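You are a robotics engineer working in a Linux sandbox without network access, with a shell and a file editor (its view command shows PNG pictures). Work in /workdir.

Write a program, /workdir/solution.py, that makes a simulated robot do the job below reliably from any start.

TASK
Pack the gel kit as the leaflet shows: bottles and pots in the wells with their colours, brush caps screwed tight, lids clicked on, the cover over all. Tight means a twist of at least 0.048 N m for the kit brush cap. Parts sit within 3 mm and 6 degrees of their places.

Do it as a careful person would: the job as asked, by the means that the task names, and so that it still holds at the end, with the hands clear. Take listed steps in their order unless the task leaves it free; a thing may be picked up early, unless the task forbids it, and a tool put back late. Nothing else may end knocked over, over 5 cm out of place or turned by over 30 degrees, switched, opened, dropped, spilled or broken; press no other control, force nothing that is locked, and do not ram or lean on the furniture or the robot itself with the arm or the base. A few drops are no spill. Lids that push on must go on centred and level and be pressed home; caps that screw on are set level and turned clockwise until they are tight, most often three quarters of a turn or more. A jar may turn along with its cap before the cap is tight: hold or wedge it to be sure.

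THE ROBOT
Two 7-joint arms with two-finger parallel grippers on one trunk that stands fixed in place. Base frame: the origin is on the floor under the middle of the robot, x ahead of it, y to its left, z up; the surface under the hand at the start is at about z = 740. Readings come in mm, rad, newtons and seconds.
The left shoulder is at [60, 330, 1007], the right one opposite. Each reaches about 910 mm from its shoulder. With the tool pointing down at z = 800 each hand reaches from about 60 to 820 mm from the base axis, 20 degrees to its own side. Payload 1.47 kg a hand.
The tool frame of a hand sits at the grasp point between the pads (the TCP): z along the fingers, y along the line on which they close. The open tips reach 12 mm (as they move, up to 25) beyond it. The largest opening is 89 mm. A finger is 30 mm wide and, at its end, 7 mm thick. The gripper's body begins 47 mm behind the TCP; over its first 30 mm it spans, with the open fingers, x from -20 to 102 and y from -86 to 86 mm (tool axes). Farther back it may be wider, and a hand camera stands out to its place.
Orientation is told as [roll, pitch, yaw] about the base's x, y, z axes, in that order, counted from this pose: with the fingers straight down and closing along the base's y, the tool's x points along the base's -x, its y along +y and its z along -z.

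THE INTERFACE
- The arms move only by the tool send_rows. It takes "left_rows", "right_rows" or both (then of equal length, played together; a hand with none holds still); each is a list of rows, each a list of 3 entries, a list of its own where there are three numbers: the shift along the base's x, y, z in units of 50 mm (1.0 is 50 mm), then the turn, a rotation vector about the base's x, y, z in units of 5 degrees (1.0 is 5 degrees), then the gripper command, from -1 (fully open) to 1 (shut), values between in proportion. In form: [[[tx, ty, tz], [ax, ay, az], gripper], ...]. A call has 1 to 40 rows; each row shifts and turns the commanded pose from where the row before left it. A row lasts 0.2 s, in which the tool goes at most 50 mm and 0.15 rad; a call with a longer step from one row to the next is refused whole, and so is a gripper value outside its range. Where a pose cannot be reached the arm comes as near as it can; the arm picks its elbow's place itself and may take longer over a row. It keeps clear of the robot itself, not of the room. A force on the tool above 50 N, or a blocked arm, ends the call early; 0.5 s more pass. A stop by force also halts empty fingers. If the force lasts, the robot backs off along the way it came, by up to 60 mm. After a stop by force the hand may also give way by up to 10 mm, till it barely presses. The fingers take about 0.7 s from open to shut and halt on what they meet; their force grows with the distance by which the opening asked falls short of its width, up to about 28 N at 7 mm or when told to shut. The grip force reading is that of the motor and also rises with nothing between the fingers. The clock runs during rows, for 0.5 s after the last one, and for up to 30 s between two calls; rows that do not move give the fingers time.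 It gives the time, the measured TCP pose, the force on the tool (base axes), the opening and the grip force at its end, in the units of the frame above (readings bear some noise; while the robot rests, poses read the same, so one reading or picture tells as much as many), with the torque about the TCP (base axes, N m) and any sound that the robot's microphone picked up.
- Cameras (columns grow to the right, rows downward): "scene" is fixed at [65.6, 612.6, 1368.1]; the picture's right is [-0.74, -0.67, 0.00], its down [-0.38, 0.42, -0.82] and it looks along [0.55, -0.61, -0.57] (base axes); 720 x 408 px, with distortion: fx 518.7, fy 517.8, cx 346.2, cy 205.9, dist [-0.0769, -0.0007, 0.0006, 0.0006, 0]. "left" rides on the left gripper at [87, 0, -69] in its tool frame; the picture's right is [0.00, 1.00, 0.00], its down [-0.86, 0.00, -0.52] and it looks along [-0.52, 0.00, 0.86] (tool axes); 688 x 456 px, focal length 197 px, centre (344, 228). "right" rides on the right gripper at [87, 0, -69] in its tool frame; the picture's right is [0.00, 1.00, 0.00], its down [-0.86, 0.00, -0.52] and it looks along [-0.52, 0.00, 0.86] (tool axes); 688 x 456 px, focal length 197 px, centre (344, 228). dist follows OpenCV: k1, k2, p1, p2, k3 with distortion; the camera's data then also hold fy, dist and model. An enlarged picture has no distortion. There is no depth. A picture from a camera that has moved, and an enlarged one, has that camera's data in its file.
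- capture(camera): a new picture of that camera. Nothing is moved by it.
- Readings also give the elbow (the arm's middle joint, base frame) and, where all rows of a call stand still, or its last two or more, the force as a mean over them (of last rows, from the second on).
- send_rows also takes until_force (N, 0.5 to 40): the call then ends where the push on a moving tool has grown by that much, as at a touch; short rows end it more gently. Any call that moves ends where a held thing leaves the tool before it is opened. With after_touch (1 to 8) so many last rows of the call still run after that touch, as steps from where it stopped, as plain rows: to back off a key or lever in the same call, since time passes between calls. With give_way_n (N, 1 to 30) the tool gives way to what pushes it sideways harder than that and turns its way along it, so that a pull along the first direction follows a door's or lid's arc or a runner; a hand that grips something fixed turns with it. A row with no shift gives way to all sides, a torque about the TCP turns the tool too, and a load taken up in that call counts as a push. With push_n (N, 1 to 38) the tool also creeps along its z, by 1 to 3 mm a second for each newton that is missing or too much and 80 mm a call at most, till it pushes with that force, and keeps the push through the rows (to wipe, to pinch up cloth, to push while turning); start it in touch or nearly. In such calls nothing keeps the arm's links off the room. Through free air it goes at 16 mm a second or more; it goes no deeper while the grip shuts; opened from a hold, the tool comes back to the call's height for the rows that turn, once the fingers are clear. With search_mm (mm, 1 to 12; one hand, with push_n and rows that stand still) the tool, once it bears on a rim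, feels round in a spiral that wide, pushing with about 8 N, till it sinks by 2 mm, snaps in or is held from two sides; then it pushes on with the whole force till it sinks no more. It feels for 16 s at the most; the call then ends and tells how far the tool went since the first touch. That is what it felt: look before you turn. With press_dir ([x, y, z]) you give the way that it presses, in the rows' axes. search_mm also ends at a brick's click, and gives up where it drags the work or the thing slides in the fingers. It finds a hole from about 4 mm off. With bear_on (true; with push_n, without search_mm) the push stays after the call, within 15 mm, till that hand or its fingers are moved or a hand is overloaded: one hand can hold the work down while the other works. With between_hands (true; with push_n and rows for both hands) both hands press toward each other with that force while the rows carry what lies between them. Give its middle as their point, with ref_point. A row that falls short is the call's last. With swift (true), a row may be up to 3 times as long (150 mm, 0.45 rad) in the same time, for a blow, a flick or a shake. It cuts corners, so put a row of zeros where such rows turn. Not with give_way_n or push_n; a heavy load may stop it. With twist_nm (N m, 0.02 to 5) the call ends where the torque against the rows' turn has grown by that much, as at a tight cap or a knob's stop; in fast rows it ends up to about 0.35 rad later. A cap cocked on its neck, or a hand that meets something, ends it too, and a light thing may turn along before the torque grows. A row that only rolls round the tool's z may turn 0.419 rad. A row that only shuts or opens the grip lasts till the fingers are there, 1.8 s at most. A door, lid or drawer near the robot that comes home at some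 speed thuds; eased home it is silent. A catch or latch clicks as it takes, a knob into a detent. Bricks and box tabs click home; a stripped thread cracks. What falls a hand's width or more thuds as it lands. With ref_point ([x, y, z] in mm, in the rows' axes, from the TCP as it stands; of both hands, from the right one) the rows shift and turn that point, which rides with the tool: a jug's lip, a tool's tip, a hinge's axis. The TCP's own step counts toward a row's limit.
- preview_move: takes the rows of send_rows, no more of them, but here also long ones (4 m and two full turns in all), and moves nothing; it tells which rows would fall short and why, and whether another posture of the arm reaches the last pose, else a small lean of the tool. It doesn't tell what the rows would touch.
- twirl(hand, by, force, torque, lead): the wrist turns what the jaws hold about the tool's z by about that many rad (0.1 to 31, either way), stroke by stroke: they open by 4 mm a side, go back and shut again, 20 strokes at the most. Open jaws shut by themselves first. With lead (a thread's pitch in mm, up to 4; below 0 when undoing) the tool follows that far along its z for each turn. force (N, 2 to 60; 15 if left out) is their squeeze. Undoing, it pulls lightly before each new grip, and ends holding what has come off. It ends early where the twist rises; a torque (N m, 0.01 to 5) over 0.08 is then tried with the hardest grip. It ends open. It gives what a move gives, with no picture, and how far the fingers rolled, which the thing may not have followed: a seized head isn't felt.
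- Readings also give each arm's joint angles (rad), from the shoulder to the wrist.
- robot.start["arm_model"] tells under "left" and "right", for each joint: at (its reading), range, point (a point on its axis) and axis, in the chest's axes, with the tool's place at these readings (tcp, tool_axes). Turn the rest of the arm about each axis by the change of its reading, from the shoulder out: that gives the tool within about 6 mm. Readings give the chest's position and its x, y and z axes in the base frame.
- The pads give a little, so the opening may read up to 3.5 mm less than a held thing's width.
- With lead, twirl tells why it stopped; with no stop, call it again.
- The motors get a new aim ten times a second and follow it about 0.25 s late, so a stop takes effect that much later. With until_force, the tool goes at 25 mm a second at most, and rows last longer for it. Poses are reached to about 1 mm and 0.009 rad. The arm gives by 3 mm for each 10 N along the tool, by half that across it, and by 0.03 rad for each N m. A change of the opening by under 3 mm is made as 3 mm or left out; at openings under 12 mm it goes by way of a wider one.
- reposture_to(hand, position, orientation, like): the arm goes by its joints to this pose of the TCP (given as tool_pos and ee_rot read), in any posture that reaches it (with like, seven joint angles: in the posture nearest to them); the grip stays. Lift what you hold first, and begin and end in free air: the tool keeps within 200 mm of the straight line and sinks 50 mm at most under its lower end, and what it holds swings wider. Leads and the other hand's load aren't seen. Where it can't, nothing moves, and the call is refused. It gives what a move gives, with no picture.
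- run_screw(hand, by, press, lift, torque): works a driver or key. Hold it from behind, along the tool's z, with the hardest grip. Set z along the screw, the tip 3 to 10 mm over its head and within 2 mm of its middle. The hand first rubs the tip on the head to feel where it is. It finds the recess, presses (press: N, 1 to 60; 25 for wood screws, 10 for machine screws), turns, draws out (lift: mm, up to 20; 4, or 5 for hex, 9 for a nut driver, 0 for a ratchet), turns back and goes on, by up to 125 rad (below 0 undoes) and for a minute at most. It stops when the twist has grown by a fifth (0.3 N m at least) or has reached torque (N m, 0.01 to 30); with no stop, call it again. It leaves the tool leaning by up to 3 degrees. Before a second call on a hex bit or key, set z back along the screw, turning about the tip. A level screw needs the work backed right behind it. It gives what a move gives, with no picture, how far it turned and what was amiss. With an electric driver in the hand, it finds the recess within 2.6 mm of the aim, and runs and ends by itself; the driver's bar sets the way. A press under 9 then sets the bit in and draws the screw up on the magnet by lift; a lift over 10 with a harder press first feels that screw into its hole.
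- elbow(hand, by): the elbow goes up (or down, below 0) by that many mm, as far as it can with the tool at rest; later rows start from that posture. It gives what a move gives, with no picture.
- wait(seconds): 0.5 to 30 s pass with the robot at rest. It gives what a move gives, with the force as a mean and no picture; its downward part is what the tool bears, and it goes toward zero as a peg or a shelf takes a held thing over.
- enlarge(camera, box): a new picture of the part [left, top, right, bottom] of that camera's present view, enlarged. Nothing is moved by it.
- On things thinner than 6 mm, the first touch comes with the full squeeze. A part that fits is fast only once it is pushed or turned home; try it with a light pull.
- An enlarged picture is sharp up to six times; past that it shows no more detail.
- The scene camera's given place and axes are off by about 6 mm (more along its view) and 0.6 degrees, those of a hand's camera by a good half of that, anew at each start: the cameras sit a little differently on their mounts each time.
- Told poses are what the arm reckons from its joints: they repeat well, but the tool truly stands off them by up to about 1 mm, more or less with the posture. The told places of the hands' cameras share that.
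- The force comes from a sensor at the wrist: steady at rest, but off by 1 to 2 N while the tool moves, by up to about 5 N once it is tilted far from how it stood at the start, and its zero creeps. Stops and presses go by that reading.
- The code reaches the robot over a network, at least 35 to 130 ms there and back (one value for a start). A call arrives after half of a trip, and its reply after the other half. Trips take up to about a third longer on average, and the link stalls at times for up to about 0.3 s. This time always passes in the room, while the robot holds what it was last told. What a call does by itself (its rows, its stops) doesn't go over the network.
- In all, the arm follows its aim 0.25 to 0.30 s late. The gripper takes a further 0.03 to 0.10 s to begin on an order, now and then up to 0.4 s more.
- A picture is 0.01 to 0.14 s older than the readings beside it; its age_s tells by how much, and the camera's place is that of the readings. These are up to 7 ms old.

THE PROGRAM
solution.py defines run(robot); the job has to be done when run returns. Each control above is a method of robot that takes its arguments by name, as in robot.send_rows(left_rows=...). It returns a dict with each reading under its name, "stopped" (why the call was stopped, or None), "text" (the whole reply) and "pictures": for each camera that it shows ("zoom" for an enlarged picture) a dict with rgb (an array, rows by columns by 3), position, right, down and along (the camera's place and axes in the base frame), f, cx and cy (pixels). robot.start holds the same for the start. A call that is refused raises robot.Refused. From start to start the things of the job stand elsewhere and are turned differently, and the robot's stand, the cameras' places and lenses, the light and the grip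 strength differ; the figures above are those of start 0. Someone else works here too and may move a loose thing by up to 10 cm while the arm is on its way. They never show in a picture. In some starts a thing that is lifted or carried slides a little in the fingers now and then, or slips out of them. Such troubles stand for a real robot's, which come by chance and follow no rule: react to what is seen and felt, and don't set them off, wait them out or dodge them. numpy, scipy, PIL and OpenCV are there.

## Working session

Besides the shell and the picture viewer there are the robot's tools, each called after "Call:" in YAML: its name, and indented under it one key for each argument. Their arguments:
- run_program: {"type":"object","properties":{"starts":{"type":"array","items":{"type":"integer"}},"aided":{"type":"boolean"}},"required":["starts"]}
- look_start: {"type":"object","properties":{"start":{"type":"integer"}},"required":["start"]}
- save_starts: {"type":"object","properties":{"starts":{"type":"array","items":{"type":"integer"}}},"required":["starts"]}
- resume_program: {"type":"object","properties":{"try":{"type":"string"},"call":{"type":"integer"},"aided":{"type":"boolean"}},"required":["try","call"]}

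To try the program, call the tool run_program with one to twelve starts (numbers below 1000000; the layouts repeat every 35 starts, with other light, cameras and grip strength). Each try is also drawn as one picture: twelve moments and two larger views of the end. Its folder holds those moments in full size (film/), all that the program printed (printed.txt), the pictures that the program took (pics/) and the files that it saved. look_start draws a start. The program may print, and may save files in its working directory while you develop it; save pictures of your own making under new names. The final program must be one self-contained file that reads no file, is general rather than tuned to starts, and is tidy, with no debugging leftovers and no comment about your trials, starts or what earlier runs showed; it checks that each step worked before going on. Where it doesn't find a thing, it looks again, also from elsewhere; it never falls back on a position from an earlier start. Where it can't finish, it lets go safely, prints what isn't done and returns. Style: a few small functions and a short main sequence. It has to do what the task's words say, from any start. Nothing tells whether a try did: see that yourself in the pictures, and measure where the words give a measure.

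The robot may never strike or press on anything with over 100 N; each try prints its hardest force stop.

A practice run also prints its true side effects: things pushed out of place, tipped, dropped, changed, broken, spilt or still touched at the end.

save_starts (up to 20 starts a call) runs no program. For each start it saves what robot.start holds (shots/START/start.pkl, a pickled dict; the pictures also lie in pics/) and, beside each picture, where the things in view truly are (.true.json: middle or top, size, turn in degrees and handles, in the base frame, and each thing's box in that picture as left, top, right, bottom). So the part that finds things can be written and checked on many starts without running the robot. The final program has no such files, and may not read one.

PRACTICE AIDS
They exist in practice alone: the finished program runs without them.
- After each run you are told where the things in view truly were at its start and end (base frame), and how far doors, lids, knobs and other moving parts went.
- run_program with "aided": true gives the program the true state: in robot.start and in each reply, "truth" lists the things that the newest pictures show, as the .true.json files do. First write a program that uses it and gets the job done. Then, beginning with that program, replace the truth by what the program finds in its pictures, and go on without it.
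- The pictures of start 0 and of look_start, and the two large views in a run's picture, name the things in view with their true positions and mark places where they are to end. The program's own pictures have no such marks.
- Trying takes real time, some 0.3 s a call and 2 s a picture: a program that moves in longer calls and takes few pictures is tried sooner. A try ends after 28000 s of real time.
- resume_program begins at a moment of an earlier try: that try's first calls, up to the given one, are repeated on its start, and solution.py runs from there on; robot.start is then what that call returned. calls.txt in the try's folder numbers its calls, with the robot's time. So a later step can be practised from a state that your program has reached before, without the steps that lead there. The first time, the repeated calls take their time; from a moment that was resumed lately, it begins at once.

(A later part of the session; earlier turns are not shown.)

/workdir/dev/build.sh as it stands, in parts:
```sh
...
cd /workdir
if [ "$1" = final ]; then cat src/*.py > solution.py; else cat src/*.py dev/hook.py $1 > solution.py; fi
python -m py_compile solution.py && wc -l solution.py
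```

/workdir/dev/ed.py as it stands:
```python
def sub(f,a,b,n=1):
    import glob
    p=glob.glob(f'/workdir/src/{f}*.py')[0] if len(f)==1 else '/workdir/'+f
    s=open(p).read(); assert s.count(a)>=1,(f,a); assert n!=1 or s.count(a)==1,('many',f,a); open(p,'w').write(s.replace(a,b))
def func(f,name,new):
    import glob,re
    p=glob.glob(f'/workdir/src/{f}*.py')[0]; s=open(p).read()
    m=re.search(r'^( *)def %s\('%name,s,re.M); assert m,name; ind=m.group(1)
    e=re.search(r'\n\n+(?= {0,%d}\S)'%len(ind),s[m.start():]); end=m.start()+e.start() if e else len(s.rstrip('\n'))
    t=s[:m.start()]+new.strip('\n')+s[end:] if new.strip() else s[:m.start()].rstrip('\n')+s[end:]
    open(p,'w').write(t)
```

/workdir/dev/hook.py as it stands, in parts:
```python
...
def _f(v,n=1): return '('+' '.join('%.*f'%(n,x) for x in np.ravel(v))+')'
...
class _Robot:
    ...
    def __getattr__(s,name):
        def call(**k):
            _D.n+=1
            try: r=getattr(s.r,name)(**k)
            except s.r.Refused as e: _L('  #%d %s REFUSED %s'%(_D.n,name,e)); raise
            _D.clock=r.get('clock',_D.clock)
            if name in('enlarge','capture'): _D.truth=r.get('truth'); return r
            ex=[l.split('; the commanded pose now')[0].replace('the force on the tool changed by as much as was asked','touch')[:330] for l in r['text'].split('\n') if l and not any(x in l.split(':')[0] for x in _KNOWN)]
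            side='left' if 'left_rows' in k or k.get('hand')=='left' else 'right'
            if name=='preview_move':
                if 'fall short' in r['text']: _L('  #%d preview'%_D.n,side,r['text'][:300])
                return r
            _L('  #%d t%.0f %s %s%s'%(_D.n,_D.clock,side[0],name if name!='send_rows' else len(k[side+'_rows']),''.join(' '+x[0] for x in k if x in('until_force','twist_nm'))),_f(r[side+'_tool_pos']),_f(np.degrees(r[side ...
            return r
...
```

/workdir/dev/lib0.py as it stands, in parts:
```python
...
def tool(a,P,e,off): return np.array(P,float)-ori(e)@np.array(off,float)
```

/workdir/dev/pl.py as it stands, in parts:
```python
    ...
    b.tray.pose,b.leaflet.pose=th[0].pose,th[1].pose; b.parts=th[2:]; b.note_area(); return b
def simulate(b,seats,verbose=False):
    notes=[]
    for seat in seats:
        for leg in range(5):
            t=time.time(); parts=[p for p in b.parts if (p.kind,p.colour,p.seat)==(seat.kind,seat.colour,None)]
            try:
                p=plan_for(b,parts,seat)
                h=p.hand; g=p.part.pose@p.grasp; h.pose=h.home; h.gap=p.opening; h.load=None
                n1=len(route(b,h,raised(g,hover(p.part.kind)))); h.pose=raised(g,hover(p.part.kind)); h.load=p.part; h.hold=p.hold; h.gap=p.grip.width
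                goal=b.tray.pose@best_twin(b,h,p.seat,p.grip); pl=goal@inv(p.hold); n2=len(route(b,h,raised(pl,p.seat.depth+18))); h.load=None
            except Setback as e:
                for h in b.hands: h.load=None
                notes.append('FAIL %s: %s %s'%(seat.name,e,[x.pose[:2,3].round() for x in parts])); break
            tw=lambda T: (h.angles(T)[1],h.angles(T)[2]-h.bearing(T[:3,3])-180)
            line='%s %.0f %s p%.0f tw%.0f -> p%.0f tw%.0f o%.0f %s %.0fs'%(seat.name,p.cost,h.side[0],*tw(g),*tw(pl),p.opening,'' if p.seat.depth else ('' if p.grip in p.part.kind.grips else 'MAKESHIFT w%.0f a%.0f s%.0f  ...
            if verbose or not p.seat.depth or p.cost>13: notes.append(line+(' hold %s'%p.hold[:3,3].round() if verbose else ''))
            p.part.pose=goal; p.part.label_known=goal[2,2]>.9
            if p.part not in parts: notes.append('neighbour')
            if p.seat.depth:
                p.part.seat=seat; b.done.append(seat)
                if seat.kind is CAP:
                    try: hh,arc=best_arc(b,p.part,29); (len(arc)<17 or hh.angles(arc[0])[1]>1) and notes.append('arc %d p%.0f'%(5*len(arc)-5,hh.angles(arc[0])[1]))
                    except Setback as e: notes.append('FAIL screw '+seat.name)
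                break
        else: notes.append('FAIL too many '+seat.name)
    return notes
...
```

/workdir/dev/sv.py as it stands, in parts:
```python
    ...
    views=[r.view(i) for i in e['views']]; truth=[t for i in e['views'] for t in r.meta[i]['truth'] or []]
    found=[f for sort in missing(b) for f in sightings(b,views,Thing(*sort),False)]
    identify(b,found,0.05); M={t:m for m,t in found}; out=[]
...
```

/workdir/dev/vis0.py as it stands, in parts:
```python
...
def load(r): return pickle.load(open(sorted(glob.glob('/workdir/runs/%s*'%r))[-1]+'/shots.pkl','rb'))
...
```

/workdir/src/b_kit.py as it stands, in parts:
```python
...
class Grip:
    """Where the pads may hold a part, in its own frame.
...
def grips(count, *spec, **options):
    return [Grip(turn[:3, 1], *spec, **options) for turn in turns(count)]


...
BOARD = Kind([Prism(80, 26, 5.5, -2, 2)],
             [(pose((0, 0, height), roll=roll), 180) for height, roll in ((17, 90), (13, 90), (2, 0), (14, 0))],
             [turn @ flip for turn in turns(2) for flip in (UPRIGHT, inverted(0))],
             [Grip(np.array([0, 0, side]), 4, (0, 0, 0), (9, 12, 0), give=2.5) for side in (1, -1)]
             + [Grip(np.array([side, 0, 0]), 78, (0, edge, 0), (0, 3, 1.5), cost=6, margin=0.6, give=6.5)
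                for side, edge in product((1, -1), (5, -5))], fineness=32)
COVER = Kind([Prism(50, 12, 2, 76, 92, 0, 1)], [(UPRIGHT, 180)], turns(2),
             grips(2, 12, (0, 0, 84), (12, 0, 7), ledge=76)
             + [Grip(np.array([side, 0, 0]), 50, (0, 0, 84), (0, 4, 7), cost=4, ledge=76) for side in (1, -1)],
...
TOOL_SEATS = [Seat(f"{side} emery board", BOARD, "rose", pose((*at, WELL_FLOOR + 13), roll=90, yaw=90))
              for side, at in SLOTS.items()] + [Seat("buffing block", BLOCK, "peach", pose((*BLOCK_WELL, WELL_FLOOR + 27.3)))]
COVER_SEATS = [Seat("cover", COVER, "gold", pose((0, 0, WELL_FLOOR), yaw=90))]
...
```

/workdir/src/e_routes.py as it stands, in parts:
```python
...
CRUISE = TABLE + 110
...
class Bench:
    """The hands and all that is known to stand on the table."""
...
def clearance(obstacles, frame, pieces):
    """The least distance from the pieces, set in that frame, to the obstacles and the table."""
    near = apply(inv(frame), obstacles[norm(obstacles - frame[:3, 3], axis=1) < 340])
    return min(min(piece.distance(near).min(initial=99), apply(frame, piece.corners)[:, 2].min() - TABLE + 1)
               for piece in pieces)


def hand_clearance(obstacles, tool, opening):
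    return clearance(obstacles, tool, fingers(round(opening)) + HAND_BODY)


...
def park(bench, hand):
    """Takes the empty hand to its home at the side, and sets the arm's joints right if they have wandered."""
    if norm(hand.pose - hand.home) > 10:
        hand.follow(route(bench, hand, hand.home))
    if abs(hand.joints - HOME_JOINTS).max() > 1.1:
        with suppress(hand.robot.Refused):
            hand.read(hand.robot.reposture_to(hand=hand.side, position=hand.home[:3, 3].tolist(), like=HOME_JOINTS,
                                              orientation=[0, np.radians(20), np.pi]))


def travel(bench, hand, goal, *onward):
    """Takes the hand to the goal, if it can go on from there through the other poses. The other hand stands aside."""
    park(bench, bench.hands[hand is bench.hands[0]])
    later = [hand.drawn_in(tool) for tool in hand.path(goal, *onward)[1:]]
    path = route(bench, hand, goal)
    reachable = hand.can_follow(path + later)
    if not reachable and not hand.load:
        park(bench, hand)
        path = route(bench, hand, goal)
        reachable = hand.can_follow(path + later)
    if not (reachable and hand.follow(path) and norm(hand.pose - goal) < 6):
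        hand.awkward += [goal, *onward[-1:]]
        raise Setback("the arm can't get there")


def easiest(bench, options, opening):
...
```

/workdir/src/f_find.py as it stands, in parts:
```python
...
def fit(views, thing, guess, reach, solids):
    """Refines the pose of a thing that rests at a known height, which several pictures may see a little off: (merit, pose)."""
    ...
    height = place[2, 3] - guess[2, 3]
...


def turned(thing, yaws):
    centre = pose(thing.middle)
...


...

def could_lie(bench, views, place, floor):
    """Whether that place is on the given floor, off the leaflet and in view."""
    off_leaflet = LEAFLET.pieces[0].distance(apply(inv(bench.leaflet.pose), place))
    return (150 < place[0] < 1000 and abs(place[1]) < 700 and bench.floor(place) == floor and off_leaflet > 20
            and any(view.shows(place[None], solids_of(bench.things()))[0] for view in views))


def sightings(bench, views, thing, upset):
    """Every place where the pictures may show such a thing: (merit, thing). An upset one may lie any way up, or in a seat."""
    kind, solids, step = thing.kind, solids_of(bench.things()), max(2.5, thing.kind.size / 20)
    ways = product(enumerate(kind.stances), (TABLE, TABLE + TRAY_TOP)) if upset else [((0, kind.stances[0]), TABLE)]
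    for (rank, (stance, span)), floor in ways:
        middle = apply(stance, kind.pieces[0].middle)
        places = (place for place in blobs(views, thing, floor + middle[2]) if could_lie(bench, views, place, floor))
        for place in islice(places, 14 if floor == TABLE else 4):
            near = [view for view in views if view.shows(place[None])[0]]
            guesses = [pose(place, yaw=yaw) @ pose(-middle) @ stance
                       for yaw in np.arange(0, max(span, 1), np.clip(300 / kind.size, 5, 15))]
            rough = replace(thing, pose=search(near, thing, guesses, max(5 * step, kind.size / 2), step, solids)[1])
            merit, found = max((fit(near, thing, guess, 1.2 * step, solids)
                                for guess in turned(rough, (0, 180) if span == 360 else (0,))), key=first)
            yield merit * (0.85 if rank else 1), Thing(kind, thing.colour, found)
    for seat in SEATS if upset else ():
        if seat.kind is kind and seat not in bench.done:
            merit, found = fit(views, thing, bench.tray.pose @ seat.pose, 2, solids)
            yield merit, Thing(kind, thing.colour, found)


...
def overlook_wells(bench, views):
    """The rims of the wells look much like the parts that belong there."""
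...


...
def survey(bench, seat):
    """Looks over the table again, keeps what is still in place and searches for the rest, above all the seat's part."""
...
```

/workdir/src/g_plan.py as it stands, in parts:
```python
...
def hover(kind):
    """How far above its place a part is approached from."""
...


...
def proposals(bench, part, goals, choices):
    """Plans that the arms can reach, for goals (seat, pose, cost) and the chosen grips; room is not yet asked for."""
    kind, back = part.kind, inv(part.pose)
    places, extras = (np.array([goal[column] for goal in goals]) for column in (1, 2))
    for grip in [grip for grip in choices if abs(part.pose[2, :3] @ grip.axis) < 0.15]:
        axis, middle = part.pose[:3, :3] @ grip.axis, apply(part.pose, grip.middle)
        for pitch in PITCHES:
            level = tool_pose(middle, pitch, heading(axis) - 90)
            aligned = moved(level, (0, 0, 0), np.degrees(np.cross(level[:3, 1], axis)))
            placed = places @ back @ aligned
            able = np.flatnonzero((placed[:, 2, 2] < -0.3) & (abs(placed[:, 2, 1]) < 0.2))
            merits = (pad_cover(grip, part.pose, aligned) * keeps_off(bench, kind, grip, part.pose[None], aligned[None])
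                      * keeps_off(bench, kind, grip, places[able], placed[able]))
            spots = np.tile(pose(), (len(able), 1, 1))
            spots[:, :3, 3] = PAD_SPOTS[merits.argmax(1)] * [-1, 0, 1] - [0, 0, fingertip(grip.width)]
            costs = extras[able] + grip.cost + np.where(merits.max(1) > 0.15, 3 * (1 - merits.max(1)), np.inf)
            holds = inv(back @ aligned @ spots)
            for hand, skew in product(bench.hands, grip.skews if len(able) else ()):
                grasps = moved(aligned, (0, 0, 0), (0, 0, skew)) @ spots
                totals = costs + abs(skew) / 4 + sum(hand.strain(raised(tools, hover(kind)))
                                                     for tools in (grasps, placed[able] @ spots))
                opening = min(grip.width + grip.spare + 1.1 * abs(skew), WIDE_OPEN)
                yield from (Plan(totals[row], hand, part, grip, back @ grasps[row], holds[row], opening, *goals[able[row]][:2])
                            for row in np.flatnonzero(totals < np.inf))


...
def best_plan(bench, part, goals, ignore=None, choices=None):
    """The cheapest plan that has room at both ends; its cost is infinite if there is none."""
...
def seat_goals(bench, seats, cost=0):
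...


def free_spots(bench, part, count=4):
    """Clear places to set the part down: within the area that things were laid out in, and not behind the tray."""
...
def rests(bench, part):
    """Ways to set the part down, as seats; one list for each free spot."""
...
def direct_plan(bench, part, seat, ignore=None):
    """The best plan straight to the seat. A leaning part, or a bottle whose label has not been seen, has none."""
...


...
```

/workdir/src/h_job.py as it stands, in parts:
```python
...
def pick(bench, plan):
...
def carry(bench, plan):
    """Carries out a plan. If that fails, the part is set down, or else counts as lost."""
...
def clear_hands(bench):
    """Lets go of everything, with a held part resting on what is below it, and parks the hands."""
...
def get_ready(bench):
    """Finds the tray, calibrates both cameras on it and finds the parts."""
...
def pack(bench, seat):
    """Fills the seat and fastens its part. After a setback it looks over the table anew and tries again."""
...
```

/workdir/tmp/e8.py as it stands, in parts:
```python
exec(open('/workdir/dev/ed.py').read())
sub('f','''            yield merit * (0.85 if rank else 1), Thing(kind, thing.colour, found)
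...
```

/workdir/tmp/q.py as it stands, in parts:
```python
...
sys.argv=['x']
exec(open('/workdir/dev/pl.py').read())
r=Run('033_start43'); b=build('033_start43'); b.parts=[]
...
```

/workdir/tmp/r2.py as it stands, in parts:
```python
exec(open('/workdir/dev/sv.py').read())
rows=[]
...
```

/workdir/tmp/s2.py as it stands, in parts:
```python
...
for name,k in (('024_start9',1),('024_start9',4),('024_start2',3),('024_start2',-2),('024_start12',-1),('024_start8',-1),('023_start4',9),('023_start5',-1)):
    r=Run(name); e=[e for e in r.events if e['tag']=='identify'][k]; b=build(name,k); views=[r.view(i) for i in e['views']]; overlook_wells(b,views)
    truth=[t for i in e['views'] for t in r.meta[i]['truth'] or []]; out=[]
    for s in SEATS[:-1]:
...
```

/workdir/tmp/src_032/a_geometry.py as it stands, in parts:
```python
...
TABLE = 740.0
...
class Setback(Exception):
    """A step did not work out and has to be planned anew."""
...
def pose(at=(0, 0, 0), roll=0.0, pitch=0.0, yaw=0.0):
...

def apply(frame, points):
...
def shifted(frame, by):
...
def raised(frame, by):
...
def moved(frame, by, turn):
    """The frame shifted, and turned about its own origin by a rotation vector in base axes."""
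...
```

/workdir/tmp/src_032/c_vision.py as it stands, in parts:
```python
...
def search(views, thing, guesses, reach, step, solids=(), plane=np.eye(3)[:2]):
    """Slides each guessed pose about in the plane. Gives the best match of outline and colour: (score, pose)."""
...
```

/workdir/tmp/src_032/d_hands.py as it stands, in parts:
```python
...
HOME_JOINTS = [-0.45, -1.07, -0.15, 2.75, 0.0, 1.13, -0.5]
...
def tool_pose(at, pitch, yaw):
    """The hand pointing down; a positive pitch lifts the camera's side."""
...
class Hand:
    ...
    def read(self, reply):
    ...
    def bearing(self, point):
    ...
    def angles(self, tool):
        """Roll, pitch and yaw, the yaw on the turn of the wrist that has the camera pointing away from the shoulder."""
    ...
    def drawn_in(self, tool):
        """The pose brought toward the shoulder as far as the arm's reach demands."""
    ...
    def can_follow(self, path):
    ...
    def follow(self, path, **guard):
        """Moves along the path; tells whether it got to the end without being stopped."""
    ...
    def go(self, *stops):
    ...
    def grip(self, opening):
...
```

```bash
cd /workdir; python - <<'EOF'
exec(open('dev/ed.py').read())
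sub('f','''            merit, found = max((fit(near, thing, guess, 1.2 * step, solids)
                                for guess in turned(rough, (0, 180) if span == 360 else (0,))), key=first)
''','''            merit, found = settle(near, rough, span, step, solids)
''')
sub('f','''def could_lie(''','''def settle(views, thing, span, step, solids):
    """The best fit near a rough pose, for a thing with unlike ends also the other way round: (merit, pose)."""
    skews = np.array([-5, 0, 5] if span else [0]) * min(20 / thing.kind.size, 1)
    closer = [search(views, thing, turned(thing, way + skews), step, step / 2, solids)[1]
              for way in ((0, 180) if span == 360 else (0,))]
    return max((fit(views, thing, guess, 1.2 * step, solids) for guess in closer), key=first)


def could_lie(''')
sub('dev/sv.py',"    found=[f for sort","    overlook_wells(b,views)\n    found=[f for sort")
EOF
(python dev/sv.py 033_start43 033_start31 033_start30 033_start26 032_start28 032_start29 > tmp/s0.txt & python dev/sv.py 033_start38 033_start44 033_start58 033_start41 032_start32 032_start33 > tmp/s1.txt; wait); cat tmp/s0.txt tmp/s1.txt
```

```text
033_start43 | 18s | blo 62/9 | boa 31,29/0 | redbot 55/0 | teabot 50/0 | pinbot 48/0 | purbot 46/0 | cap 59,57,49,45/3 | cov 65/5 | lid 84,80,77/11 | golpot 41/1 | blupot 39/0 | silpot 34/1 | rac 56/16 | res 74/11 | 
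033_start31 | 18s | blo 58/12 | boa 43,41/0 | pinbot 51/0 | redbot 49/0 | purbot 48/0 | teabot 45/0 | cap 51,47,46,44/8 | cov 72/3 | lid 82,81,81/9 | golpot 41/2 | blupot 40/0 | silpot 31/6 | rac 63/12 | res 66/10 | 
033_start30 | 20s | blo 52/13 | boa 42,41/3 | redbot 54/0 | pinbot 51/0 | teabot 48/0 | purbot 46/0 | cap 60,59,57,53/8 | cov 79/6 | lid 82,80,76/19 | golpot 50/1 | blupot 40/0 | silpot 32/15 | rac 64/13 | res 62/14 | 
033_start26 | 21s | blo 54/8 | boa 39,38/0 | purbot 54/0 | redbot 51/0 | teabot 45/0 | pinbot 45/0 | cap 58,51,45,44/14 | cov 65/3 | lid 78,76,57/9 | golpot 44/1 | blupot 42/0 | silpot 40/10 | rac 47/10 | res 63/10 | 
032_start28 | 19s | blo 55/12 | boa 45,41/4 | redbot 54/0 | purbot 51/0 | pinbot 50/0 | teabot 45/0 | cap 56,53,50,45/12 | cov 61/4 | lid 81,77,76/14 | golpot 45/1 | silpot 38/8 | blupot 37/0 | rac 54/11 | res 73/9 | 
032_start29 | 18s | blo 34/15 | boa 41,40/3 | redbot 52/0 | pinbot 50/1 | teabot 49/0 | purbot 44/0 | cap 32,29,28,20/7 | cov 75/3 | lid 44,38,32/9 | golpot 42/1 | silpot 39/8 | blupot 36/0 | rac 57/17 | res 25/10 | 
033_start38 | 18s | blo 65/10 | boa 50,48/0 | teabot 50/0 | redbot 48/0 | purbot 48/0 | pinbot 48/0 | cap 60,59,56,56/5 | cov 50/13 | lid 82,78,78/14 | golpot 45/3 | blupot 39/0 | silpot 31/5 | rac 61/17 | res 70/10 | 
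033_start44 | 18s | blo 63/9 | boa 42,41/0 | redbot 56/0 | purbot 50/0 | pinbot 50/0 | teabot 49/0 | cap 55,54,48,47/6 | cov 73/3 | lid 84,80,76/12 | golpot 44/1 | silpot 37/6 | blupot 37/0 | rac 57/11 | res 72/9 | 
033_start58 | 18s | blo 62/10 | boa 42,40/0 | redbot 55/0 | purbot 55/0 | teabot 52/0 | pinbot 51/0 | cap 54,52,50,50/8 | cov 78/4 | lid 79,78,73/11 | golpot 44/1 | blupot 38/0 | silpot 33/7 | rac 55/11 | res 67/9 | 
033_start41 | 19s | blo 59/10 | boa 47,43/0 | teabot 50/0 | pinbot 49/0 | redbot 46/0 | purbot 45/0 | cap 57,54,49,48/14 | cov 70/7 | lid 80,77,71/8 | golpot 43/1 | blupot 41/0 | silpot 38/9 | rac 53/18 | res 66/13 | 
032_start32 | 19s | blo 50/11 | boa 43,29/2 | purbot 55/0 | redbot 52/0 | teabot 44/0 | pinbot 44/0 | cap 44,44,43,41/11 | cov 74/4 | lid 58,58,57/10 | golpot 43/1 | blupot 42/0 | silpot 25/6 | rac 45/13 | res 51/10 | 
032_start33 | 18s | blo 61/13 | boa 49,48/0 | redbot 56/0 | purbot 53/0 | pinbot 52/0 | teabot 49/0 | cap 57,54,50,50/10 | cov 75/4 | lid 82,81,77/9 | golpot 51/1 | blupot 49/1 | silpot 30/6 | rac 47/13 | res 67/11 | 
```

```bash
cd /workdir; python - <<'EOF'
exec(open('dev/ed.py').read())
sub('g','abs(skew) / 4 + sum(','skew ** 2 / 90 + sum(')
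sub('dev/hook.py',"_f(np.degrees(r[side+'_joint angles'][4:]),0)","_f(np.degrees(r[side+'_joint angles']),0)")
EOF
sed -n '540,552p' runs/033_start31/calls.txt | cut -c1-200; grep -B14 -A3 "#550 preview" runs/033_start31/log.txt | grep -v "adjust\|refind" | cut -c1-200
cat > tmp/x1.py <<'EOF'
def _main(robot):
    r=robot.r.start
    print('q',np.degrees(r['right_joint angles']).round(), r['right_tool_pos'])
    def rows(a,b):
        n=int(norm(np.subtract(b,a))/28)+1
        return [[(np.subtract(b,a)/n/50).tolist(),[0,0,0],0.46]]*n
    p=np.array(r['right_tool_pos'])
    for h in (60,120,200):
        for via in (None,(500,-300),(400,-200),(700,-200)):
            pts=[p,p+[0,0,h]]+([np.r_[via,p[2]+h]] if via else [])+[np.r_[625,74,p[2]+h],np.r_[625,74,800]]
            R=sum([rows(a,b) for a,b in zip(pts,pts[1:])],[])
            if len(R)>40: R=[[(np.subtract(b,a)/50).tolist(),[0,0,0],0.46] for a,b in zip(pts,pts[1:])]
            print(h,via,robot.r.preview_move(right_rows=R)['text'][:160])
    r=robot.r.send_rows(right_rows=rows(p,p+[0,0,120])); print(np.degrees(r['right_joint angles']).round())
    for kw in (dict(like=HOME_JOINTS),{}):
      for pos in (r['right_tool_pos'],[450,-300,1000]):
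        try:
            r=robot.r.reposture_to(hand='right',position=list(pos),orientation=list(r['right_ee_rot']),**kw); print('ok',np.degrees(r['right_joint angles']).round(),r['right_finger_gap'],r['text'][:200])
        except robot.r.Refused as e: print('refused',e)
EOF
cat dev/build.sh; dev/build.sh tmp/x1.py
```

```text
540 921.1 s send_rows
541 921.2 s preview_move
542 925.1 s send_rows
543 926.1 s send_rows
544 926.2 s enlarge
545 927.1 s send_rows
546 930.5 s send_rows
547 932.3 s send_rows
548 933.5 s send_rows
549 933.8 s preview_move
550 934.2 s preview_move
551 937.8 s send_rows
552 937.9 s enlarge
deliver ==== silver pot t915 call 540
plan_for silver pot 4.6 right grasp (607.1 -390.7 783.0) (-0 -0 180) open 44 hold (-0.0 -0.0 43.0) -> silver pot 0.7s
pick 
  #541 t921 l 21 (299.6 450.0 1019.8) (0.0 20.0 179.9) F (0.3 -0.4 1.1) T (0.050 0.090 0.040) gap 40.3 q (-21 69 -8)
  #543 t925 r 16 (605.9 -390.3 837.4) (0.0 0.0 180.0) F (-0.3 0.1 0.7) T (-0.010 -0.060 0.000) gap 28.8 q (-41 58 20)
  #544 t926 r 1 (605.2 -390.9 837.0) (0.0 0.0 -180.0) F (-0.2 0.0 0.1) T (0.010 -0.020 -0.010) gap 43.9 q (-41 58 20)
  #545 view r (605.72 -390.96 837.50) (0.0 -0.0 180.0) bend 0.74 slack 169
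confirm silver pot (606.7 -390.1 740.0) y0.0 t0.0 | truth silver glitter pot err (0.7 -0.1 0.0) yaw -76.0 tilt 0
  #546 t927 r 1 (606.9 -390.4 838.0) (0.0 0.0 -180.0) F (-0.3 -0.3 0.1) T (0.050 -0.030 -0.010) gap 43.9 q (-41 58 20)
  #547 t930 r 14 u (607.3 -389.7 783.8) (0.0 0.0 -180.0) F (-0.2 -0.2 0.3) T (0.030 -0.030 -0.010) gap 43.9 q (-45 53 23)
  #548 t932 r 1 (607.0 -389.7 783.4) (0.0 0.0 -180.0) F (-0.4 -0.1 0.4) T (0.030 -0.070 -0.010) gap 31.7 q (-45 53 23)
  #549 t934 r 2 (607.0 -389.5 838.8) (0.0 0.0 180.0) F (-0.4 -1.0 -0.1) T (0.150 -0.070 -0.010) gap 31.7 q (-40 59 20)
put 
  #550 preview right right hand would fall short: row 18, 19 (row 18: joint 1 at its end (1 is at the shoulder); short by 26.0 mm and 0.0 rad; another posture of the arm reaches the last pose)
!! travel: the arm can't get there
!! put: the arm can't get there
set_down 
#!/bin/bash
# build.sh [final | extra.py]
cd /workdir
if [ "$1" = final ]; then cat src/*.py > solution.py; else cat src/*.py dev/hook.py $1 > solution.py; fi
python -m py_compile solution.py && wc -l solution.py
1812 solution.py
```

Call:
resume_program:
  try: "033_start31"
  call: 549

```text
start 31: the program ran to its end; ended at 943 s after 17 calls; force stops 0; side effects: gk pot silver is still touched; picture: runs/034_start31/film.png
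truly, at the start (base frame, mm): red kit bottle middle [574.0, 493.0, 760.0], turned -53.0 degrees; pink kit bottle middle [509.0, 370.0, 760.0], turned -121.0 degrees; purple kit bottle middle [399.0, 45.0, 760.0], turned -121.0 degrees; teal kit bottle middle [436.0, 303.0, 760.0], turned 141.0 degrees; gold glitter pot middle [548.0, -108.0, 755.0], turned 19.0 degrees; silver glitter pot middle [606.0, -390.0, 755.0], turned -76.0 degrees; blue glitter pot middle [478.0, -379.0, 755.0], turned -50.0 degrees; buffing block middle [477.0, -84.0, 768.0], turned 79.0 degrees; mini emery board middle [480.0, 154.0, 757.0], turned -96.0 degrees; mini emery board middle [469.0, 50.0, 757.0], turned -96.0 degrees; clear kit cover middle [793.0, 370.0, 786.0], turned 168.0 degrees; kit brush cap middle [528.0, -176.0, 749.0], turned -123.0 degrees; kit brush cap middle [431.0, -163.0, 749.0], turned 159.0 degrees; kit brush cap middle [747.0, -338.0, 749.0], turned -89.0 degrees; kit brush cap middle [874.0, -346.0, 749.0], turned -1.0 degrees; pot lid middle [765.0, -81.0, 745.0], turned -16.0 degrees
truly, at the end (base frame, mm): red kit bottle middle [671.0, 122.0, 772.0], turned -90.0 degrees; pink kit bottle middle [670.0, 74.0, 772.0], turned -90.0 degrees; purple kit bottle middle [670.0, 26.0, 772.0], turned -90.0 degrees; teal kit bottle middle [670.0, -22.0, 772.0], turned -90.0 degrees; gold glitter pot middle [624.0, 121.0, 767.0], turned 47.0 degrees; silver glitter pot middle [450.0, -300.0, 964.0], turned -76.0 degrees; blue glitter pot middle [478.0, -379.0, 755.0], turned -50.0 degrees; buffing block middle [477.0, -84.0, 768.0], turned 79.0 degrees; mini emery board middle [480.0, 154.0, 757.0], turned -96.0 degrees; mini emery board middle [469.0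, 50.0, 757.0], turned -96.0 degrees; clear kit cover middle [793.0, 370.0, 786.0], turned 168.0 degrees; kit brush cap middle [670.0, 74.0, 787.0], turned 45.0 degrees; kit brush cap middle [671.0, 122.0, 787.0], turned 65.0 degrees; kit brush cap middle [670.0, 26.0, 787.0], turned 99.0 degrees; kit brush cap middle [670.0, -22.0, 789.0], turned -74.0 degrees; pot lid middle [765.0, -81.0, 745.0], turned -16.0 degrees
nd would fall short: row 18, 19, 20 (row 18: joint 1 at its end (1 is at the shoulder); short by 4.0 mm and 0.0 rad; another posture of the arm reaches 
60 (500, -300) right hand would fall short: row 22, 23 (row 22: joint 1 at its end (1 is at the shoulder); short by 22.0 mm and 0.0 rad; another posture of the arm reaches the
60 (400, -200) every row is in reach
60 (700, -200) right hand would fall short: row 19, 20, 21, 22 (row 19: joint 1 at its end (1 is at the shoulder); short by 7.0 mm and 0.0 rad; another posture of the arm reac
120 None right hand would fall short: row 20, 21, 22 (row 20: joint 1 at its end (1 is at the shoulder); short by 22.0 mm and 0.0 rad; another posture of the arm reaches
120 (500, -300) every row is in reach
120 (400, -200) every row is in reach
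120 (700, -200) right hand would fall short: row 20, 21, 22, 23, 24 (row 20: joint 1 at its end (1 is at the shoulder); short by 13.0 mm and 0.0 rad; another posture of the arm
200 None right hand would fall short: row 21, 22, 23, 24, 25 (row 21: joint 1 at its end (1 is at the shoulder); short by 5.0 mm and 0.0 rad; another posture of the arm 
200 (500, -300) right hand would fall short: row 27, 28 (row 27: the arm is stretched; short by 17.0 mm and 0.0 rad; another posture of the arm reaches the last pose)
200 (400, -200) right hand would fall short: row 3, 4 (row 3: the arm is stretched; short by 38.0 mm and 0.0 rad; another posture of the arm reaches the last pose)
200 (700, -200) right hand would fall short: row 19, 20, 21, 22, 23, 24, 25, 26, 27 (row 19: joint 1 at its end (1 is at the shoulder); short by 9.0 mm and 0.0 rad; another pos
[ 123.  -27. -119.   96.  -25.   71.   73.]
refused it found no way there; nothing moved
ok [-67. -36.  58. 126.  31.  77.  40.] 27.4 clock: 940.9
left_tool_pos: [299.5, 449.4, 1018.1]
left_ee_rot: [0.019, 0.34, -3.11]
left_force: [0.5, -0.8, 0.7]
left_torque: [0.11, 0.1, 0.06]
left_finger_gap: 40.3
left_grip_force: 0.1
left_joint a
ok [-67. -36.  58. 126.  31.  77.  40.] 27.4 clock: 941.8
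left_tool_pos: [299.5, 449.4, 1018.1]
left_ee_rot: [0.019, 0.34, -3.11]
left_force: [0.8, -0.7, 0.9]
left_torque: [0.1, 0.14, 0.06]
left_finger_gap: 40.3
left_grip_force: 0.1
left_joint a
ok [-67. -36.  58. 126.  31.  77.  40.] 27.4 clock: 942.6
left_tool_pos: [299.5, 449.4, 1018.1]
left_ee_rot: [0.019, 0.34, -3.11]
left_force: [0.9, -0.6, 0.8]
left_torque: [0.08, 0.16, 0.05]
left_finger_gap: 40.3
left_grip_force: 0.0
left_joint 
clock 0 wall 15 cpu 0 calls 0
```

```bash
cd /workdir; python - <<'EOF'
exec(open('dev/ed.py').read())
func('e','route','''def routes(bench, hand, goal):
    """Free paths to the goal: up, across and down again, then higher and drawn back toward the robot."""
    obstacles = bench.obstacles(hand.load)
    carried = hand.load.kind.pieces + hand.load.kind.unseen if hand.load else []
    hanging = norm(apply(hand.hold, hand.load.kind.skin)[:, 2:], axis=1).max() if hand.load else 30

    def room(tool):
        own = hand_clearance(obstacles, tool, hand.gap)
        return min(own, clearance(obstacles, tool @ hand.hold, carried)) if carried else own

    least = min(8, room(hand.pose) - 1, room(goal) - 1)
    for higher, back in product((0, 60, 140), (0, 100, 200)):
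        tops = [raised(tool, max(CRUISE + hanging + higher - tool[2, 3], 0)) for tool in (hand.pose, goal)]
        detour = [shifted(top, (-np.clip(top[0, 3] - 300, 0, back), 0, 0)) for top in tops if back]
        between = hand.path(hand.pose, tops[0], *detour, tops[1], goal)[1:-1]
        path = [hand.pose, *map(hand.drawn_in, between), goal]
        if all(room(tool) > least for tool in path):
            yield path
''')
sub('e','''        hand.follow(route(bench, hand, hand.home))
''','''        path = next(routes(bench, hand, hand.home), None)
        if not path:
            raise Setback("there is no free way for the hand")
        hand.follow(path)
''')
func('e','travel','''def travel(bench, hand, goal, *onward):
    """Takes the hand to the goal, if it can go on from there through the other poses. The other hand stands aside."""
    def route():
        return next((path for path in routes(bench, hand, goal) if hand.can_follow(path + later)), None)

    park(bench, bench.hands[hand is bench.hands[0]])
    later = [hand.drawn_in(tool) for tool in hand.path(goal, *onward)[1:]]
    path = route()
    if not path and not hand.load:
        park(bench, hand)
        path = route()
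    if not (path and hand.follow(path) and norm(hand.pose - goal) < 6):
        hand.awkward += [goal, *onward[-1:]]
        raise Setback("the arm can't get there")
''')
sub('dev/pl.py','n1=len(route(b,h,raised(g,hover(p.part.kind))))','n1=len(route_(b,h,raised(g,hover(p.part.kind))))')
sub('dev/pl.py','n2=len(route(b,h,','n2=len(route_(b,h,')
sub('dev/pl.py','def simulate(','''def route_(*a):
    p=next(routes(*a),None)
    if not p: raise Setback('no free way')
    return p
def simulate(''')
EOF
grep -h "preview" runs/03[0-3]*/log.txt | grep -o "(row [0-9]*: [^;]*" | sed 's/row [0-9]*//' | sort | uniq -c; grep -c preview runs/03[0-3]*/log.txt | paste -sd' ' | sed 's/runs\///g; s/\/log.txt//g'
```

```text
     11 (: joint 1 at its end (1 is at the shoulder)
      2 (: joint 6 at its end (1 is at the shoulder)
      2 (: joint 6, 7 at its end (1 is at the shoulder)
      2 (: the arm is stretched
030_start20:0 030_start23:1 030_start24:0 030_start25:0 030_start26:0 030_start27:0 031_start24:0 031_start25:0 031_start26:0 031_start28:0 031_start29:0 031_start30:0 032_start28:0 032_start29:1 032_start30:1 032_start31:0 032_start32:0 032_start33:0 032_start34:0 032_start43:0 033_start26:0 033_start30:1 033_start31:3 033_start38:7 033_start41:0 033_start43:0 033_start44:1 033_start58:2
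```

```bash
cd /workdir; (timeout 560 python dev/mc.py 50 1000 board > tmp/m0.txt 2>&1 & timeout 560 python dev/mc.py 110 2000 bottle cap pot lid block > tmp/m1.txt 2>&1; wait); cat tmp/m0.txt tmp/m1.txt
```

```text
1016 L 22 ('board', 1) rel [-110.   20.    2.] abs [469.  72.] y-63 legs 1 FAIL left emery board: no part for it is in sight and in rea
1028 L 20 ('board', 1) rel [-46. -18.  29.] abs [585.  83.] y44 legs 1 FAIL right emery board: no part for it is in sight and in re
1030 L 13 ('board', 1) rel [-105.   67.    2.] abs [527.  70.] y130 legs 1 FAIL left emery board: no part for it is in sight and in rea
{('board', 0): (0, 26), ('board', 1): (3, 24), ('makeshift', 0): (0, 3), ('neighbour', 0): (0, 0)} 510s
```

```bash
cd /workdir; python - <<'EOF'
exec(open('dev/ed.py').read())
sub('b','''                for side, edge in product((1, -1), (5, -5))], fineness=32)''','''                for side, edge in product((1, -1), (5, -5))]
             + [Grip(np.array([0, side, 0]), 26, (along, 0, 0), (10, 0, 1.5), cost=6 + abs(along) / 10, margin=0.6)
                for side, along in product((1, -1), (0, 20, -20))], fineness=32)''')
EOF
(V=1 SEEDS="1016 1028 1030" timeout 560 python dev/mc.py 0 0 board > tmp/m0.txt 2>&1 & SEEDS="$(seq 1100 1135)" timeout 400 python dev/mc.py 0 0 board > tmp/m1.txt 2>&1; wait); cat tmp/m0.txt tmp/m1.txt
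```

```text
1016
   left emery board 41 l p-0 tw-30 -> p-0 tw18 o38 SPOT t0 14s
   left emery board 22 l p60 tw-74 -> p-30 tw46 o89 SPOT t90 13s
1028
   right emery board 46 r p-10 tw6 -> p-10 tw-37 o38 SPOT t0 14s
   right emery board 22 r p60 tw57 -> p-30 tw-46 o89 SPOT t90 14s
1030
   left emery board 41 l p-0 tw-20 -> p-0 tw-38 o38 SPOT t0 14s
   left emery board 22 l p60 tw53 -> p-30 tw50 o89 SPOT t90 13s
{('board', 1): (0, 3), ('makeshift', 0): (0, 0), ('neighbour', 0): (0, 0)} 83s
{('board', 0): (0, 23), ('board', 1): (0, 13), ('makeshift', 0): (0, 0), ('neighbour', 0): (0, 0)} 297s
```

```bash
cd /workdir; cat > tmp/x2.py <<'EOF'
def _main(robot):
    bench=Bench(robot); get_ready(bench); bench.done.append(COVER_SEATS[0])
    for seat in TOOL_SEATS[:2]:
        part=[p for p in bench.parts if p.kind is BOARD and not p.seat][0]
        plan=direct_plan(bench,part,seat); pick(bench,plan); h=plan.hand
        spot=free_spots(bench,part)[0]
        travel(bench,h,tool_pose((*spot,TABLE+75),0,h.bearing(np.r_[spot,0])+180+40))
        h.follow([h.pose,moved(h.pose,(0,0,0),(0,0,0))@pose(roll=7),h.pose@pose(roll=14),h.pose@pose(roll=21)])
        h.grip(40); bench.parts.remove(part); h.go(raised(tool_pose(h.pose[:3,3],0,h.angles(h.pose)[2]),60))
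        clear_hands(bench); survey(bench,seat)
        others=[p for p in bench.parts if p.kind is BOARD and not p.seat and abs(p.pose[2,2])<0.5]
        flat=[p for p in bench.parts if p.kind is BOARD and abs(p.pose[2,2])>0.9]
        print('flat',len(flat))
        if flat:
            plan=best_plan(bench,flat[0],seat_goals(bench,chain(*rests(bench,flat[0])[1:2])),choices=BOARD.grips[6:])
            print(plan.cost,plan.grip.width,plan.hold[:3,3]); 
            try: carry(bench,plan); print('carried')
            except Setback as e: print('setback',e)
        for p in others: p.colour='wood'
        pack(bench,seat)
        for p in others: p.colour='rose'
    clear_hands(bench)
EOF
dev/build.sh tmp/x2.py
```

```text
1822 solution.py
```

Call:
run_program:
  starts: [45,47]
  aided: true

```text
start 45: the program ran to its end; ended at 554 s after 345 calls; force stops 0; side effects: none; picture: runs/035_start45/film.png
truly, at the start (base frame, mm): red kit bottle middle [302.0, 268.0, 760.0], turned -65.0 degrees; pink kit bottle middle [609.0, 545.0, 760.0], turned 37.0 degrees; purple kit bottle middle [268.0, 384.0, 760.0], turned -16.0 degrees; teal kit bottle middle [340.0, 428.0, 760.0], turned 114.0 degrees; gold glitter pot middle [277.0, -56.0, 755.0], turned 35.0 degrees; silver glitter pot middle [457.0, -95.0, 755.0], turned -125.0 degrees; blue glitter pot middle [605.0, 188.0, 755.0], turned 116.0 degrees; buffing block middle [465.0, -8.0, 768.0], turned -44.0 degrees; mini emery board middle [272.0, 141.0, 757.0], turned -87.0 degrees; mini emery board middle [278.0, 37.0, 757.0], turned -87.0 degrees; clear kit cover middle [462.0, 396.0, 786.0], turned -85.0 degrees; kit brush cap middle [576.0, -285.0, 749.0], turned 23.0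 degrees; kit brush cap middle [743.0, -225.0, 749.0], turned -65.0 degrees; kit brush cap middle [400.0, -188.0, 749.0], turned 143.0 degrees; kit brush cap middle [635.0, 4.0, 749.0], turned -69.0 degrees; pot lid middle [648.0, 118.0, 745.0], turned 22.0 degrees
truly, at the end (base frame, mm): red kit bottle middle [302.0, 268.0, 760.0], turned -65.0 degrees; pink kit bottle middle [609.0, 545.0, 760.0], turned 37.0 degrees; purple kit bottle middle [268.0, 384.0, 760.0], turned -16.0 degrees; teal kit bottle middle [340.0, 428.0, 760.0], turned 114.0 degrees; gold glitter pot middle [277.0, -56.0, 755.0], turned 35.0 degrees; silver glitter pot middle [457.0, -95.0, 755.0], turned -125.0 degrees; blue glitter pot middle [605.0, 188.0, 755.0], turned 116.0 degrees; buffing block middle [465.0, -8.0, 768.0], turned -44.0 degrees; mini emery board middle [432.0, 103.0, 765.0], turned -90.0 degrees; mini emery board middle [433.0, 197.0, 765.0], turned -90.0 degrees; clear kit cover middle [462.0, 396.0, 786.0], turned -85.0 degrees; kit brush cap middle [576.0, -285.0, 749.0], turned 23.0 degrees; kit brush cap middle [743.0, -225.0, 749.0], turned -65.0 degrees; kit brush cap middle [400.0, -188.0, 749.0], turned 143.0 degrees; kit brush cap middle [635.0, 4.0, 749.0], turned -69.0 degrees; pot lid middle [648.0, 118.0, 745.0], turned 22.0 degrees
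flat 0
left emery board: no part for it is in sight and in reach
flat 0
right emery board: no part for it is in sight and in reach
clock 554 wall 502 cpu 119 calls 345

start 47: the program ran to its end; ended at 404 s after 246 calls; force stops 0; side effects: none; picture: runs/035_start47/film.png
truly, at the start (base frame, mm): red kit bottle middle [618.0, 413.0, 760.0], turned -155.0 degrees; pink kit bottle middle [448.0, 90.0, 760.0], turned -125.0 degrees; purple kit bottle middle [486.0, -237.0, 760.0], turned -89.0 degrees; teal kit bottle middle [630.0, 110.0, 760.0], turned 172.0 degrees; gold glitter pot middle [831.0, -375.0, 755.0], turned -14.0 degrees; silver glitter pot middle [764.0, -341.0, 755.0], turned 98.0 degrees; blue glitter pot middle [475.0, -11.0, 755.0], turned -74.0 degrees; buffing block middle [452.0, -461.0, 768.0], turned -172.0 degrees; mini emery board middle [384.0, 0.0, 757.0], turned -80.0 degrees; mini emery board middle [401.0, -102.0, 757.0], turned -80.0 degrees; clear kit cover middle [698.0, 271.0, 786.0], turned -176.0 degrees; kit brush cap middle [553.0, -392.0, 749.0], turned 145.0 degrees; kit brush cap middle [538.0, -270.0, 749.0], turned 175.0 degrees; kit brush cap middle [764.0, -256.0, 749.0], turned 4.0 degrees; kit brush cap middle [763.0, -445.0, 749.0], turned -18.0 degrees; pot lid middle [593.0, -309.0, 745.0], turned -21.0 degrees
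truly, at the end (base frame, mm): red kit bottle middle [618.0, 413.0, 760.0], turned -155.0 degrees; pink kit bottle middle [448.0, 90.0, 760.0], turned -125.0 degrees; purple kit bottle middle [486.0, -237.0, 760.0], turned -89.0 degrees; teal kit bottle middle [630.0, 110.0, 760.0], turned 172.0 degrees; gold glitter pot middle [831.0, -375.0, 755.0], turned -14.0 degrees; silver glitter pot middle [764.0, -341.0, 755.0], turned 98.0 degrees; blue glitter pot middle [475.0, -11.0, 755.0], turned -74.0 degrees; buffing block middle [452.0, -461.0, 768.0], turned -172.0 degrees; mini emery board middle [533.0, -3.0, 765.0], turned -90.0 degrees; mini emery board middle [457.0, 306.0, 742.0], turned -6.0 degrees; clear kit cover middle [698.0, 271.0, 786.0], turned -176.0 degrees; kit brush cap middle [553.0, -392.0, 749.0], turned 145.0 degrees; kit brush cap middle [538.0, -270.0, 749.0], turned 175.0 degrees; kit brush cap middle [764.0, -256.0, 749.0], turned 4.0 degrees; kit brush cap middle [763.0, -445.0, 749.0], turned -18.0 degrees; pot lid middle [593.0, -309.0, 745.0], turned -21.0 degrees
flat 1
11.168535037889175 26 [2.84217095e-14 2.78956605e-31 2.42543526e+01]
carried
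left emery board: the part slipped out of the fingers
Traceback (most recent call last):
  File "solution.py", line 1797, in run
    try: globals().get('_main',_run)(_Robot(robot))
         ~~~~~~~~~~~~~~~~~~~~~~~~~~~^^^^^^^^^^^^^^^
  File "solution.py", line 1805, in _main
    plan=direct_plan(bench,part,seat); pick(bench,plan); h=plan.hand
                                       ~~~~^^^^^^^^^^^^
  File "solution.py", line 1729, in g
    try: r=f(*a,**k)
           ~^^^^^^^^
  File "solution.py", line 1360, in pick
    hand, part, lift = plan.hand, plan.part, hover(plan.part.kind)
                                                   ^^^^^^^^^^^^^^
AttributeError: 'NoneType' object has no attribute 'kind'

clock 404 wall 369 cpu 84 calls 246
```

```bash
cd /workdir; for s in 45 47; do grep -E "^(inspect|plan_for|!!|confirm|deliver)|left the tool" runs/035_start$s/log.txt | cut -c1-215; echo; done; grep -B8 "left the tool" runs/035_start47/log.txt | grep "#" | cut -c1-200
```

```text
confirm rose board (272.2 140.6 757.0) y3.2 t90.0 | truth mini emery board err (0.2 -0.4 0.0) yaw -87.0 tilt 0
inspect [137, 141] rose board from (363.3 -91.5 757.0) y74.6 t90.0: 0.33 (363.8 -91.9 753.0) y74.8 t90.0 | truth mini emery board err (-0.2 -0.9 0.0) yaw -15.0 tilt 0
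deliver ==== left emery board t209 call 141
!! plan_for: no part for it is in sight and in reach
!! deliver: no part for it is in sight and in reach
inspect [182, 185] rose board from (277.6 37.4 757.0) y3.3 t90.0: 0.54 (278.3 37.1 757.0) y3.3 t90.0 | truth mini emery board err (0.3 0.1 0.0) yaw -87.0 tilt 0
inspect [189, 193] rose board from (363.5 -91.3 757.0) y74.6 t90.0: 0.37 (363.5 -91.8 753.0) y74.8 t90.0 | truth mini emery board err (-0.5 -0.8 0.0) yaw -15.0 tilt 0
deliver ==== left emery board t294 call 193
plan_for rose board 4.6 left grasp (278.3 37.1 787.0) (0 -0 93) open 16 hold (0.0 -0.0 30.0) -> left emery board 0.2s
confirm rose board (278.2 37.1 757.0) y3.2 t90.0 | truth mini emery board err (0.2 0.1 0.0) yaw -87.0 tilt 0
confirm rose board (432.4 196.6 765.0) y-0.5 t90.0 | truth mini emery board err (-0.6 -0.4 0.0) yaw -90.0 tilt 0
confirm rose board (363.3 -91.7 753.0) y74.7 t90.0 | truth mini emery board err (-0.7 -0.7 0.0) yaw -15.0 tilt 0
inspect [271, 275] rose board from (364.4 -91.9 757.0) y74.4 t90.0: 0.35 (364.2 -92.5 753.0) y74.5 t90.0 | truth mini emery board err (0.2 -0.5 0.0) yaw -15.0 tilt 0
deliver ==== right emery board t427 call 275
!! plan_for: no part for it is in sight and in reach
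!! deliver: no part for it is in sight and in reach
inspect [317, 321] rose board from (364.3 -91.7 757.0) y74.7 t90.0: 0.32 (364.2 -92.2 753.0) y74.5 t90.0 | truth mini emery board err (0.2 -0.2 0.0) yaw -15.0 tilt 0
deliver ==== right emery board t513 call 321
plan_for rose board 5.5 left grasp (364.2 -92.2 782.0) (-0 -0 165) open 16 hold (-0.0 0.0 29.0) -> right emery board 0.1s
confirm rose board (364.5 -92.2 753.0) y74.6 t90.0 | truth mini emery board err (0.5 -0.2 0.0) yaw -15.0 tilt 0
confirm rose board (432.5 102.4 765.0) y-0.8 t90.0 | truth mini emery board err (0.5 -0.6 0.0) yaw -90.0 tilt 0

confirm rose board (400.8 -102.1 757.0) y9.8 t90.0 | truth mini emery board err (-0.2 -0.1 0.0) yaw -80.0 tilt 0
inspect [138, 141] rose board from (461.6 239.0 742.0) y95.7 t0.0: 0.33 (462.1 239.2 742.0) y95.6 t0.0 | truth mini emery board err (-0.9 0.2 0.0) yaw -85.0 tilt 90
confirm rose board (462.0 240.6 742.0) y95.6 t0.0 | truth mini emery board err (-1.0 1.6 0.0) yaw -85.0 tilt 90
confirm rose board (456.5 337.3 742.0) y-179.6 t0.0 | truth mini emery board err (-2.5 0.3 -0.0) yaw 0.0 tilt 90
deliver ==== left emery board t250 call 160
plan_for rose board 22.8 left grasp (456.4 348.7 761.9) (-0 60 90) open 89 hold (-11.5 -0.0 19.8) -> spot (455.9 239.6 753.0) y-60.0 t90.0 12.9s
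confirm rose board (457.7 336.8 742.0) y-179.6 t0.0 | truth mini emery board err (-1.3 -0.2 -0.0) yaw 0.0 tilt 90
  #170 t279 l 21 (461.7 298.8 881.5) (0.3 24.5 102.1) F (0.1 0.3 0.2) T (-0.030 0.010 0.000) gap 69.6 q (79 -54 -82 141 -39 51 -53) stopped in row 9 (left hand): the held thing left the tool; the commanded pose is n
!! travel: the part slipped out of the fingers
!! put: the part slipped out of the fingers
!! deliver: the part slipped out of the fingers
inspect [214, 218] rose board from (382.7 1.7 757.0) y9.6 t90.0: 0.54 (383.2 0.5 757.0) y9.8 t90.0 | truth mini emery board err (-0.8 0.5 0.0) yaw -80.0 tilt 0
inspect [222, 225] rose board from (455.5 305.8 742.0) y174.3 t0.0: 0.31 (455.9 305.7 742.0) y174.2 t0.0 | truth mini emery board err (-1.1 -0.3 0.0) yaw -6.0 tilt 90
deliver ==== left emery board t374 call 225
plan_for rose board 4.7 left grasp (383.2 0.5 786.0) (0 -0 100) open 16 hold (-0.0 -0.0 29.0) -> left emery board 0.2s
confirm rose board (383.2 2.2 757.0) y10.0 t90.0 | truth mini emery board err (-0.8 2.2 0.0) yaw -80.0 tilt 0
confirm rose board (532.0 -2.2 765.0) y0.2 t90.0 | truth mini emery board err (-1.0 0.8 0.0) yaw -90.0 tilt 0

  #164 view l (455.83 347.89 816.42) (-0.2 60.1 90.3) bend 0.97 slack 257
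  #165 t271 l 1 (459.0 348.9 817.3) (-0.3 60.1 90.2) F (-0.1 0.3 0.2) T (0.000 0.000 0.030) gap 88.8 q (77 -86 -102 127 -32 63 -89)
  #166 t274 l 14 u (458.7 348.4 762.1) (-0.3 60.1 90.2) F (-0.1 0.2 0.4) T (0.020 0.000 0.030) gap 88.8 q (79 -89 -109 125 -36 60 -92)
  #167 t275 l 1 (458.9 348.7 763.1) (-0.3 60.1 90.2) F (0.2 0.7 2.9) T (0.000 -0.020 0.000) gap 72.8 q (79 -89 -109 124 -36 60 -92)
  #168 t276 l 2 (458.6 349.0 817.6) (-0.2 60.0 90.4) F (-0.2 0.5 0.2) T (-0.020 0.000 0.040) gap 72.8 q (77 -86 -102 127 -32 63 -89)
  #170 t279 l 21 (461.7 298.8 881.5) (0.3 24.5 102.1) F (0.1 0.3 0.2) T (-0.030 0.010 0.000) gap 69.6 q (79 -54 -82 141 -39 51 -53) stopped in row 9 (left hand): the held thing left the tool; the comm
```

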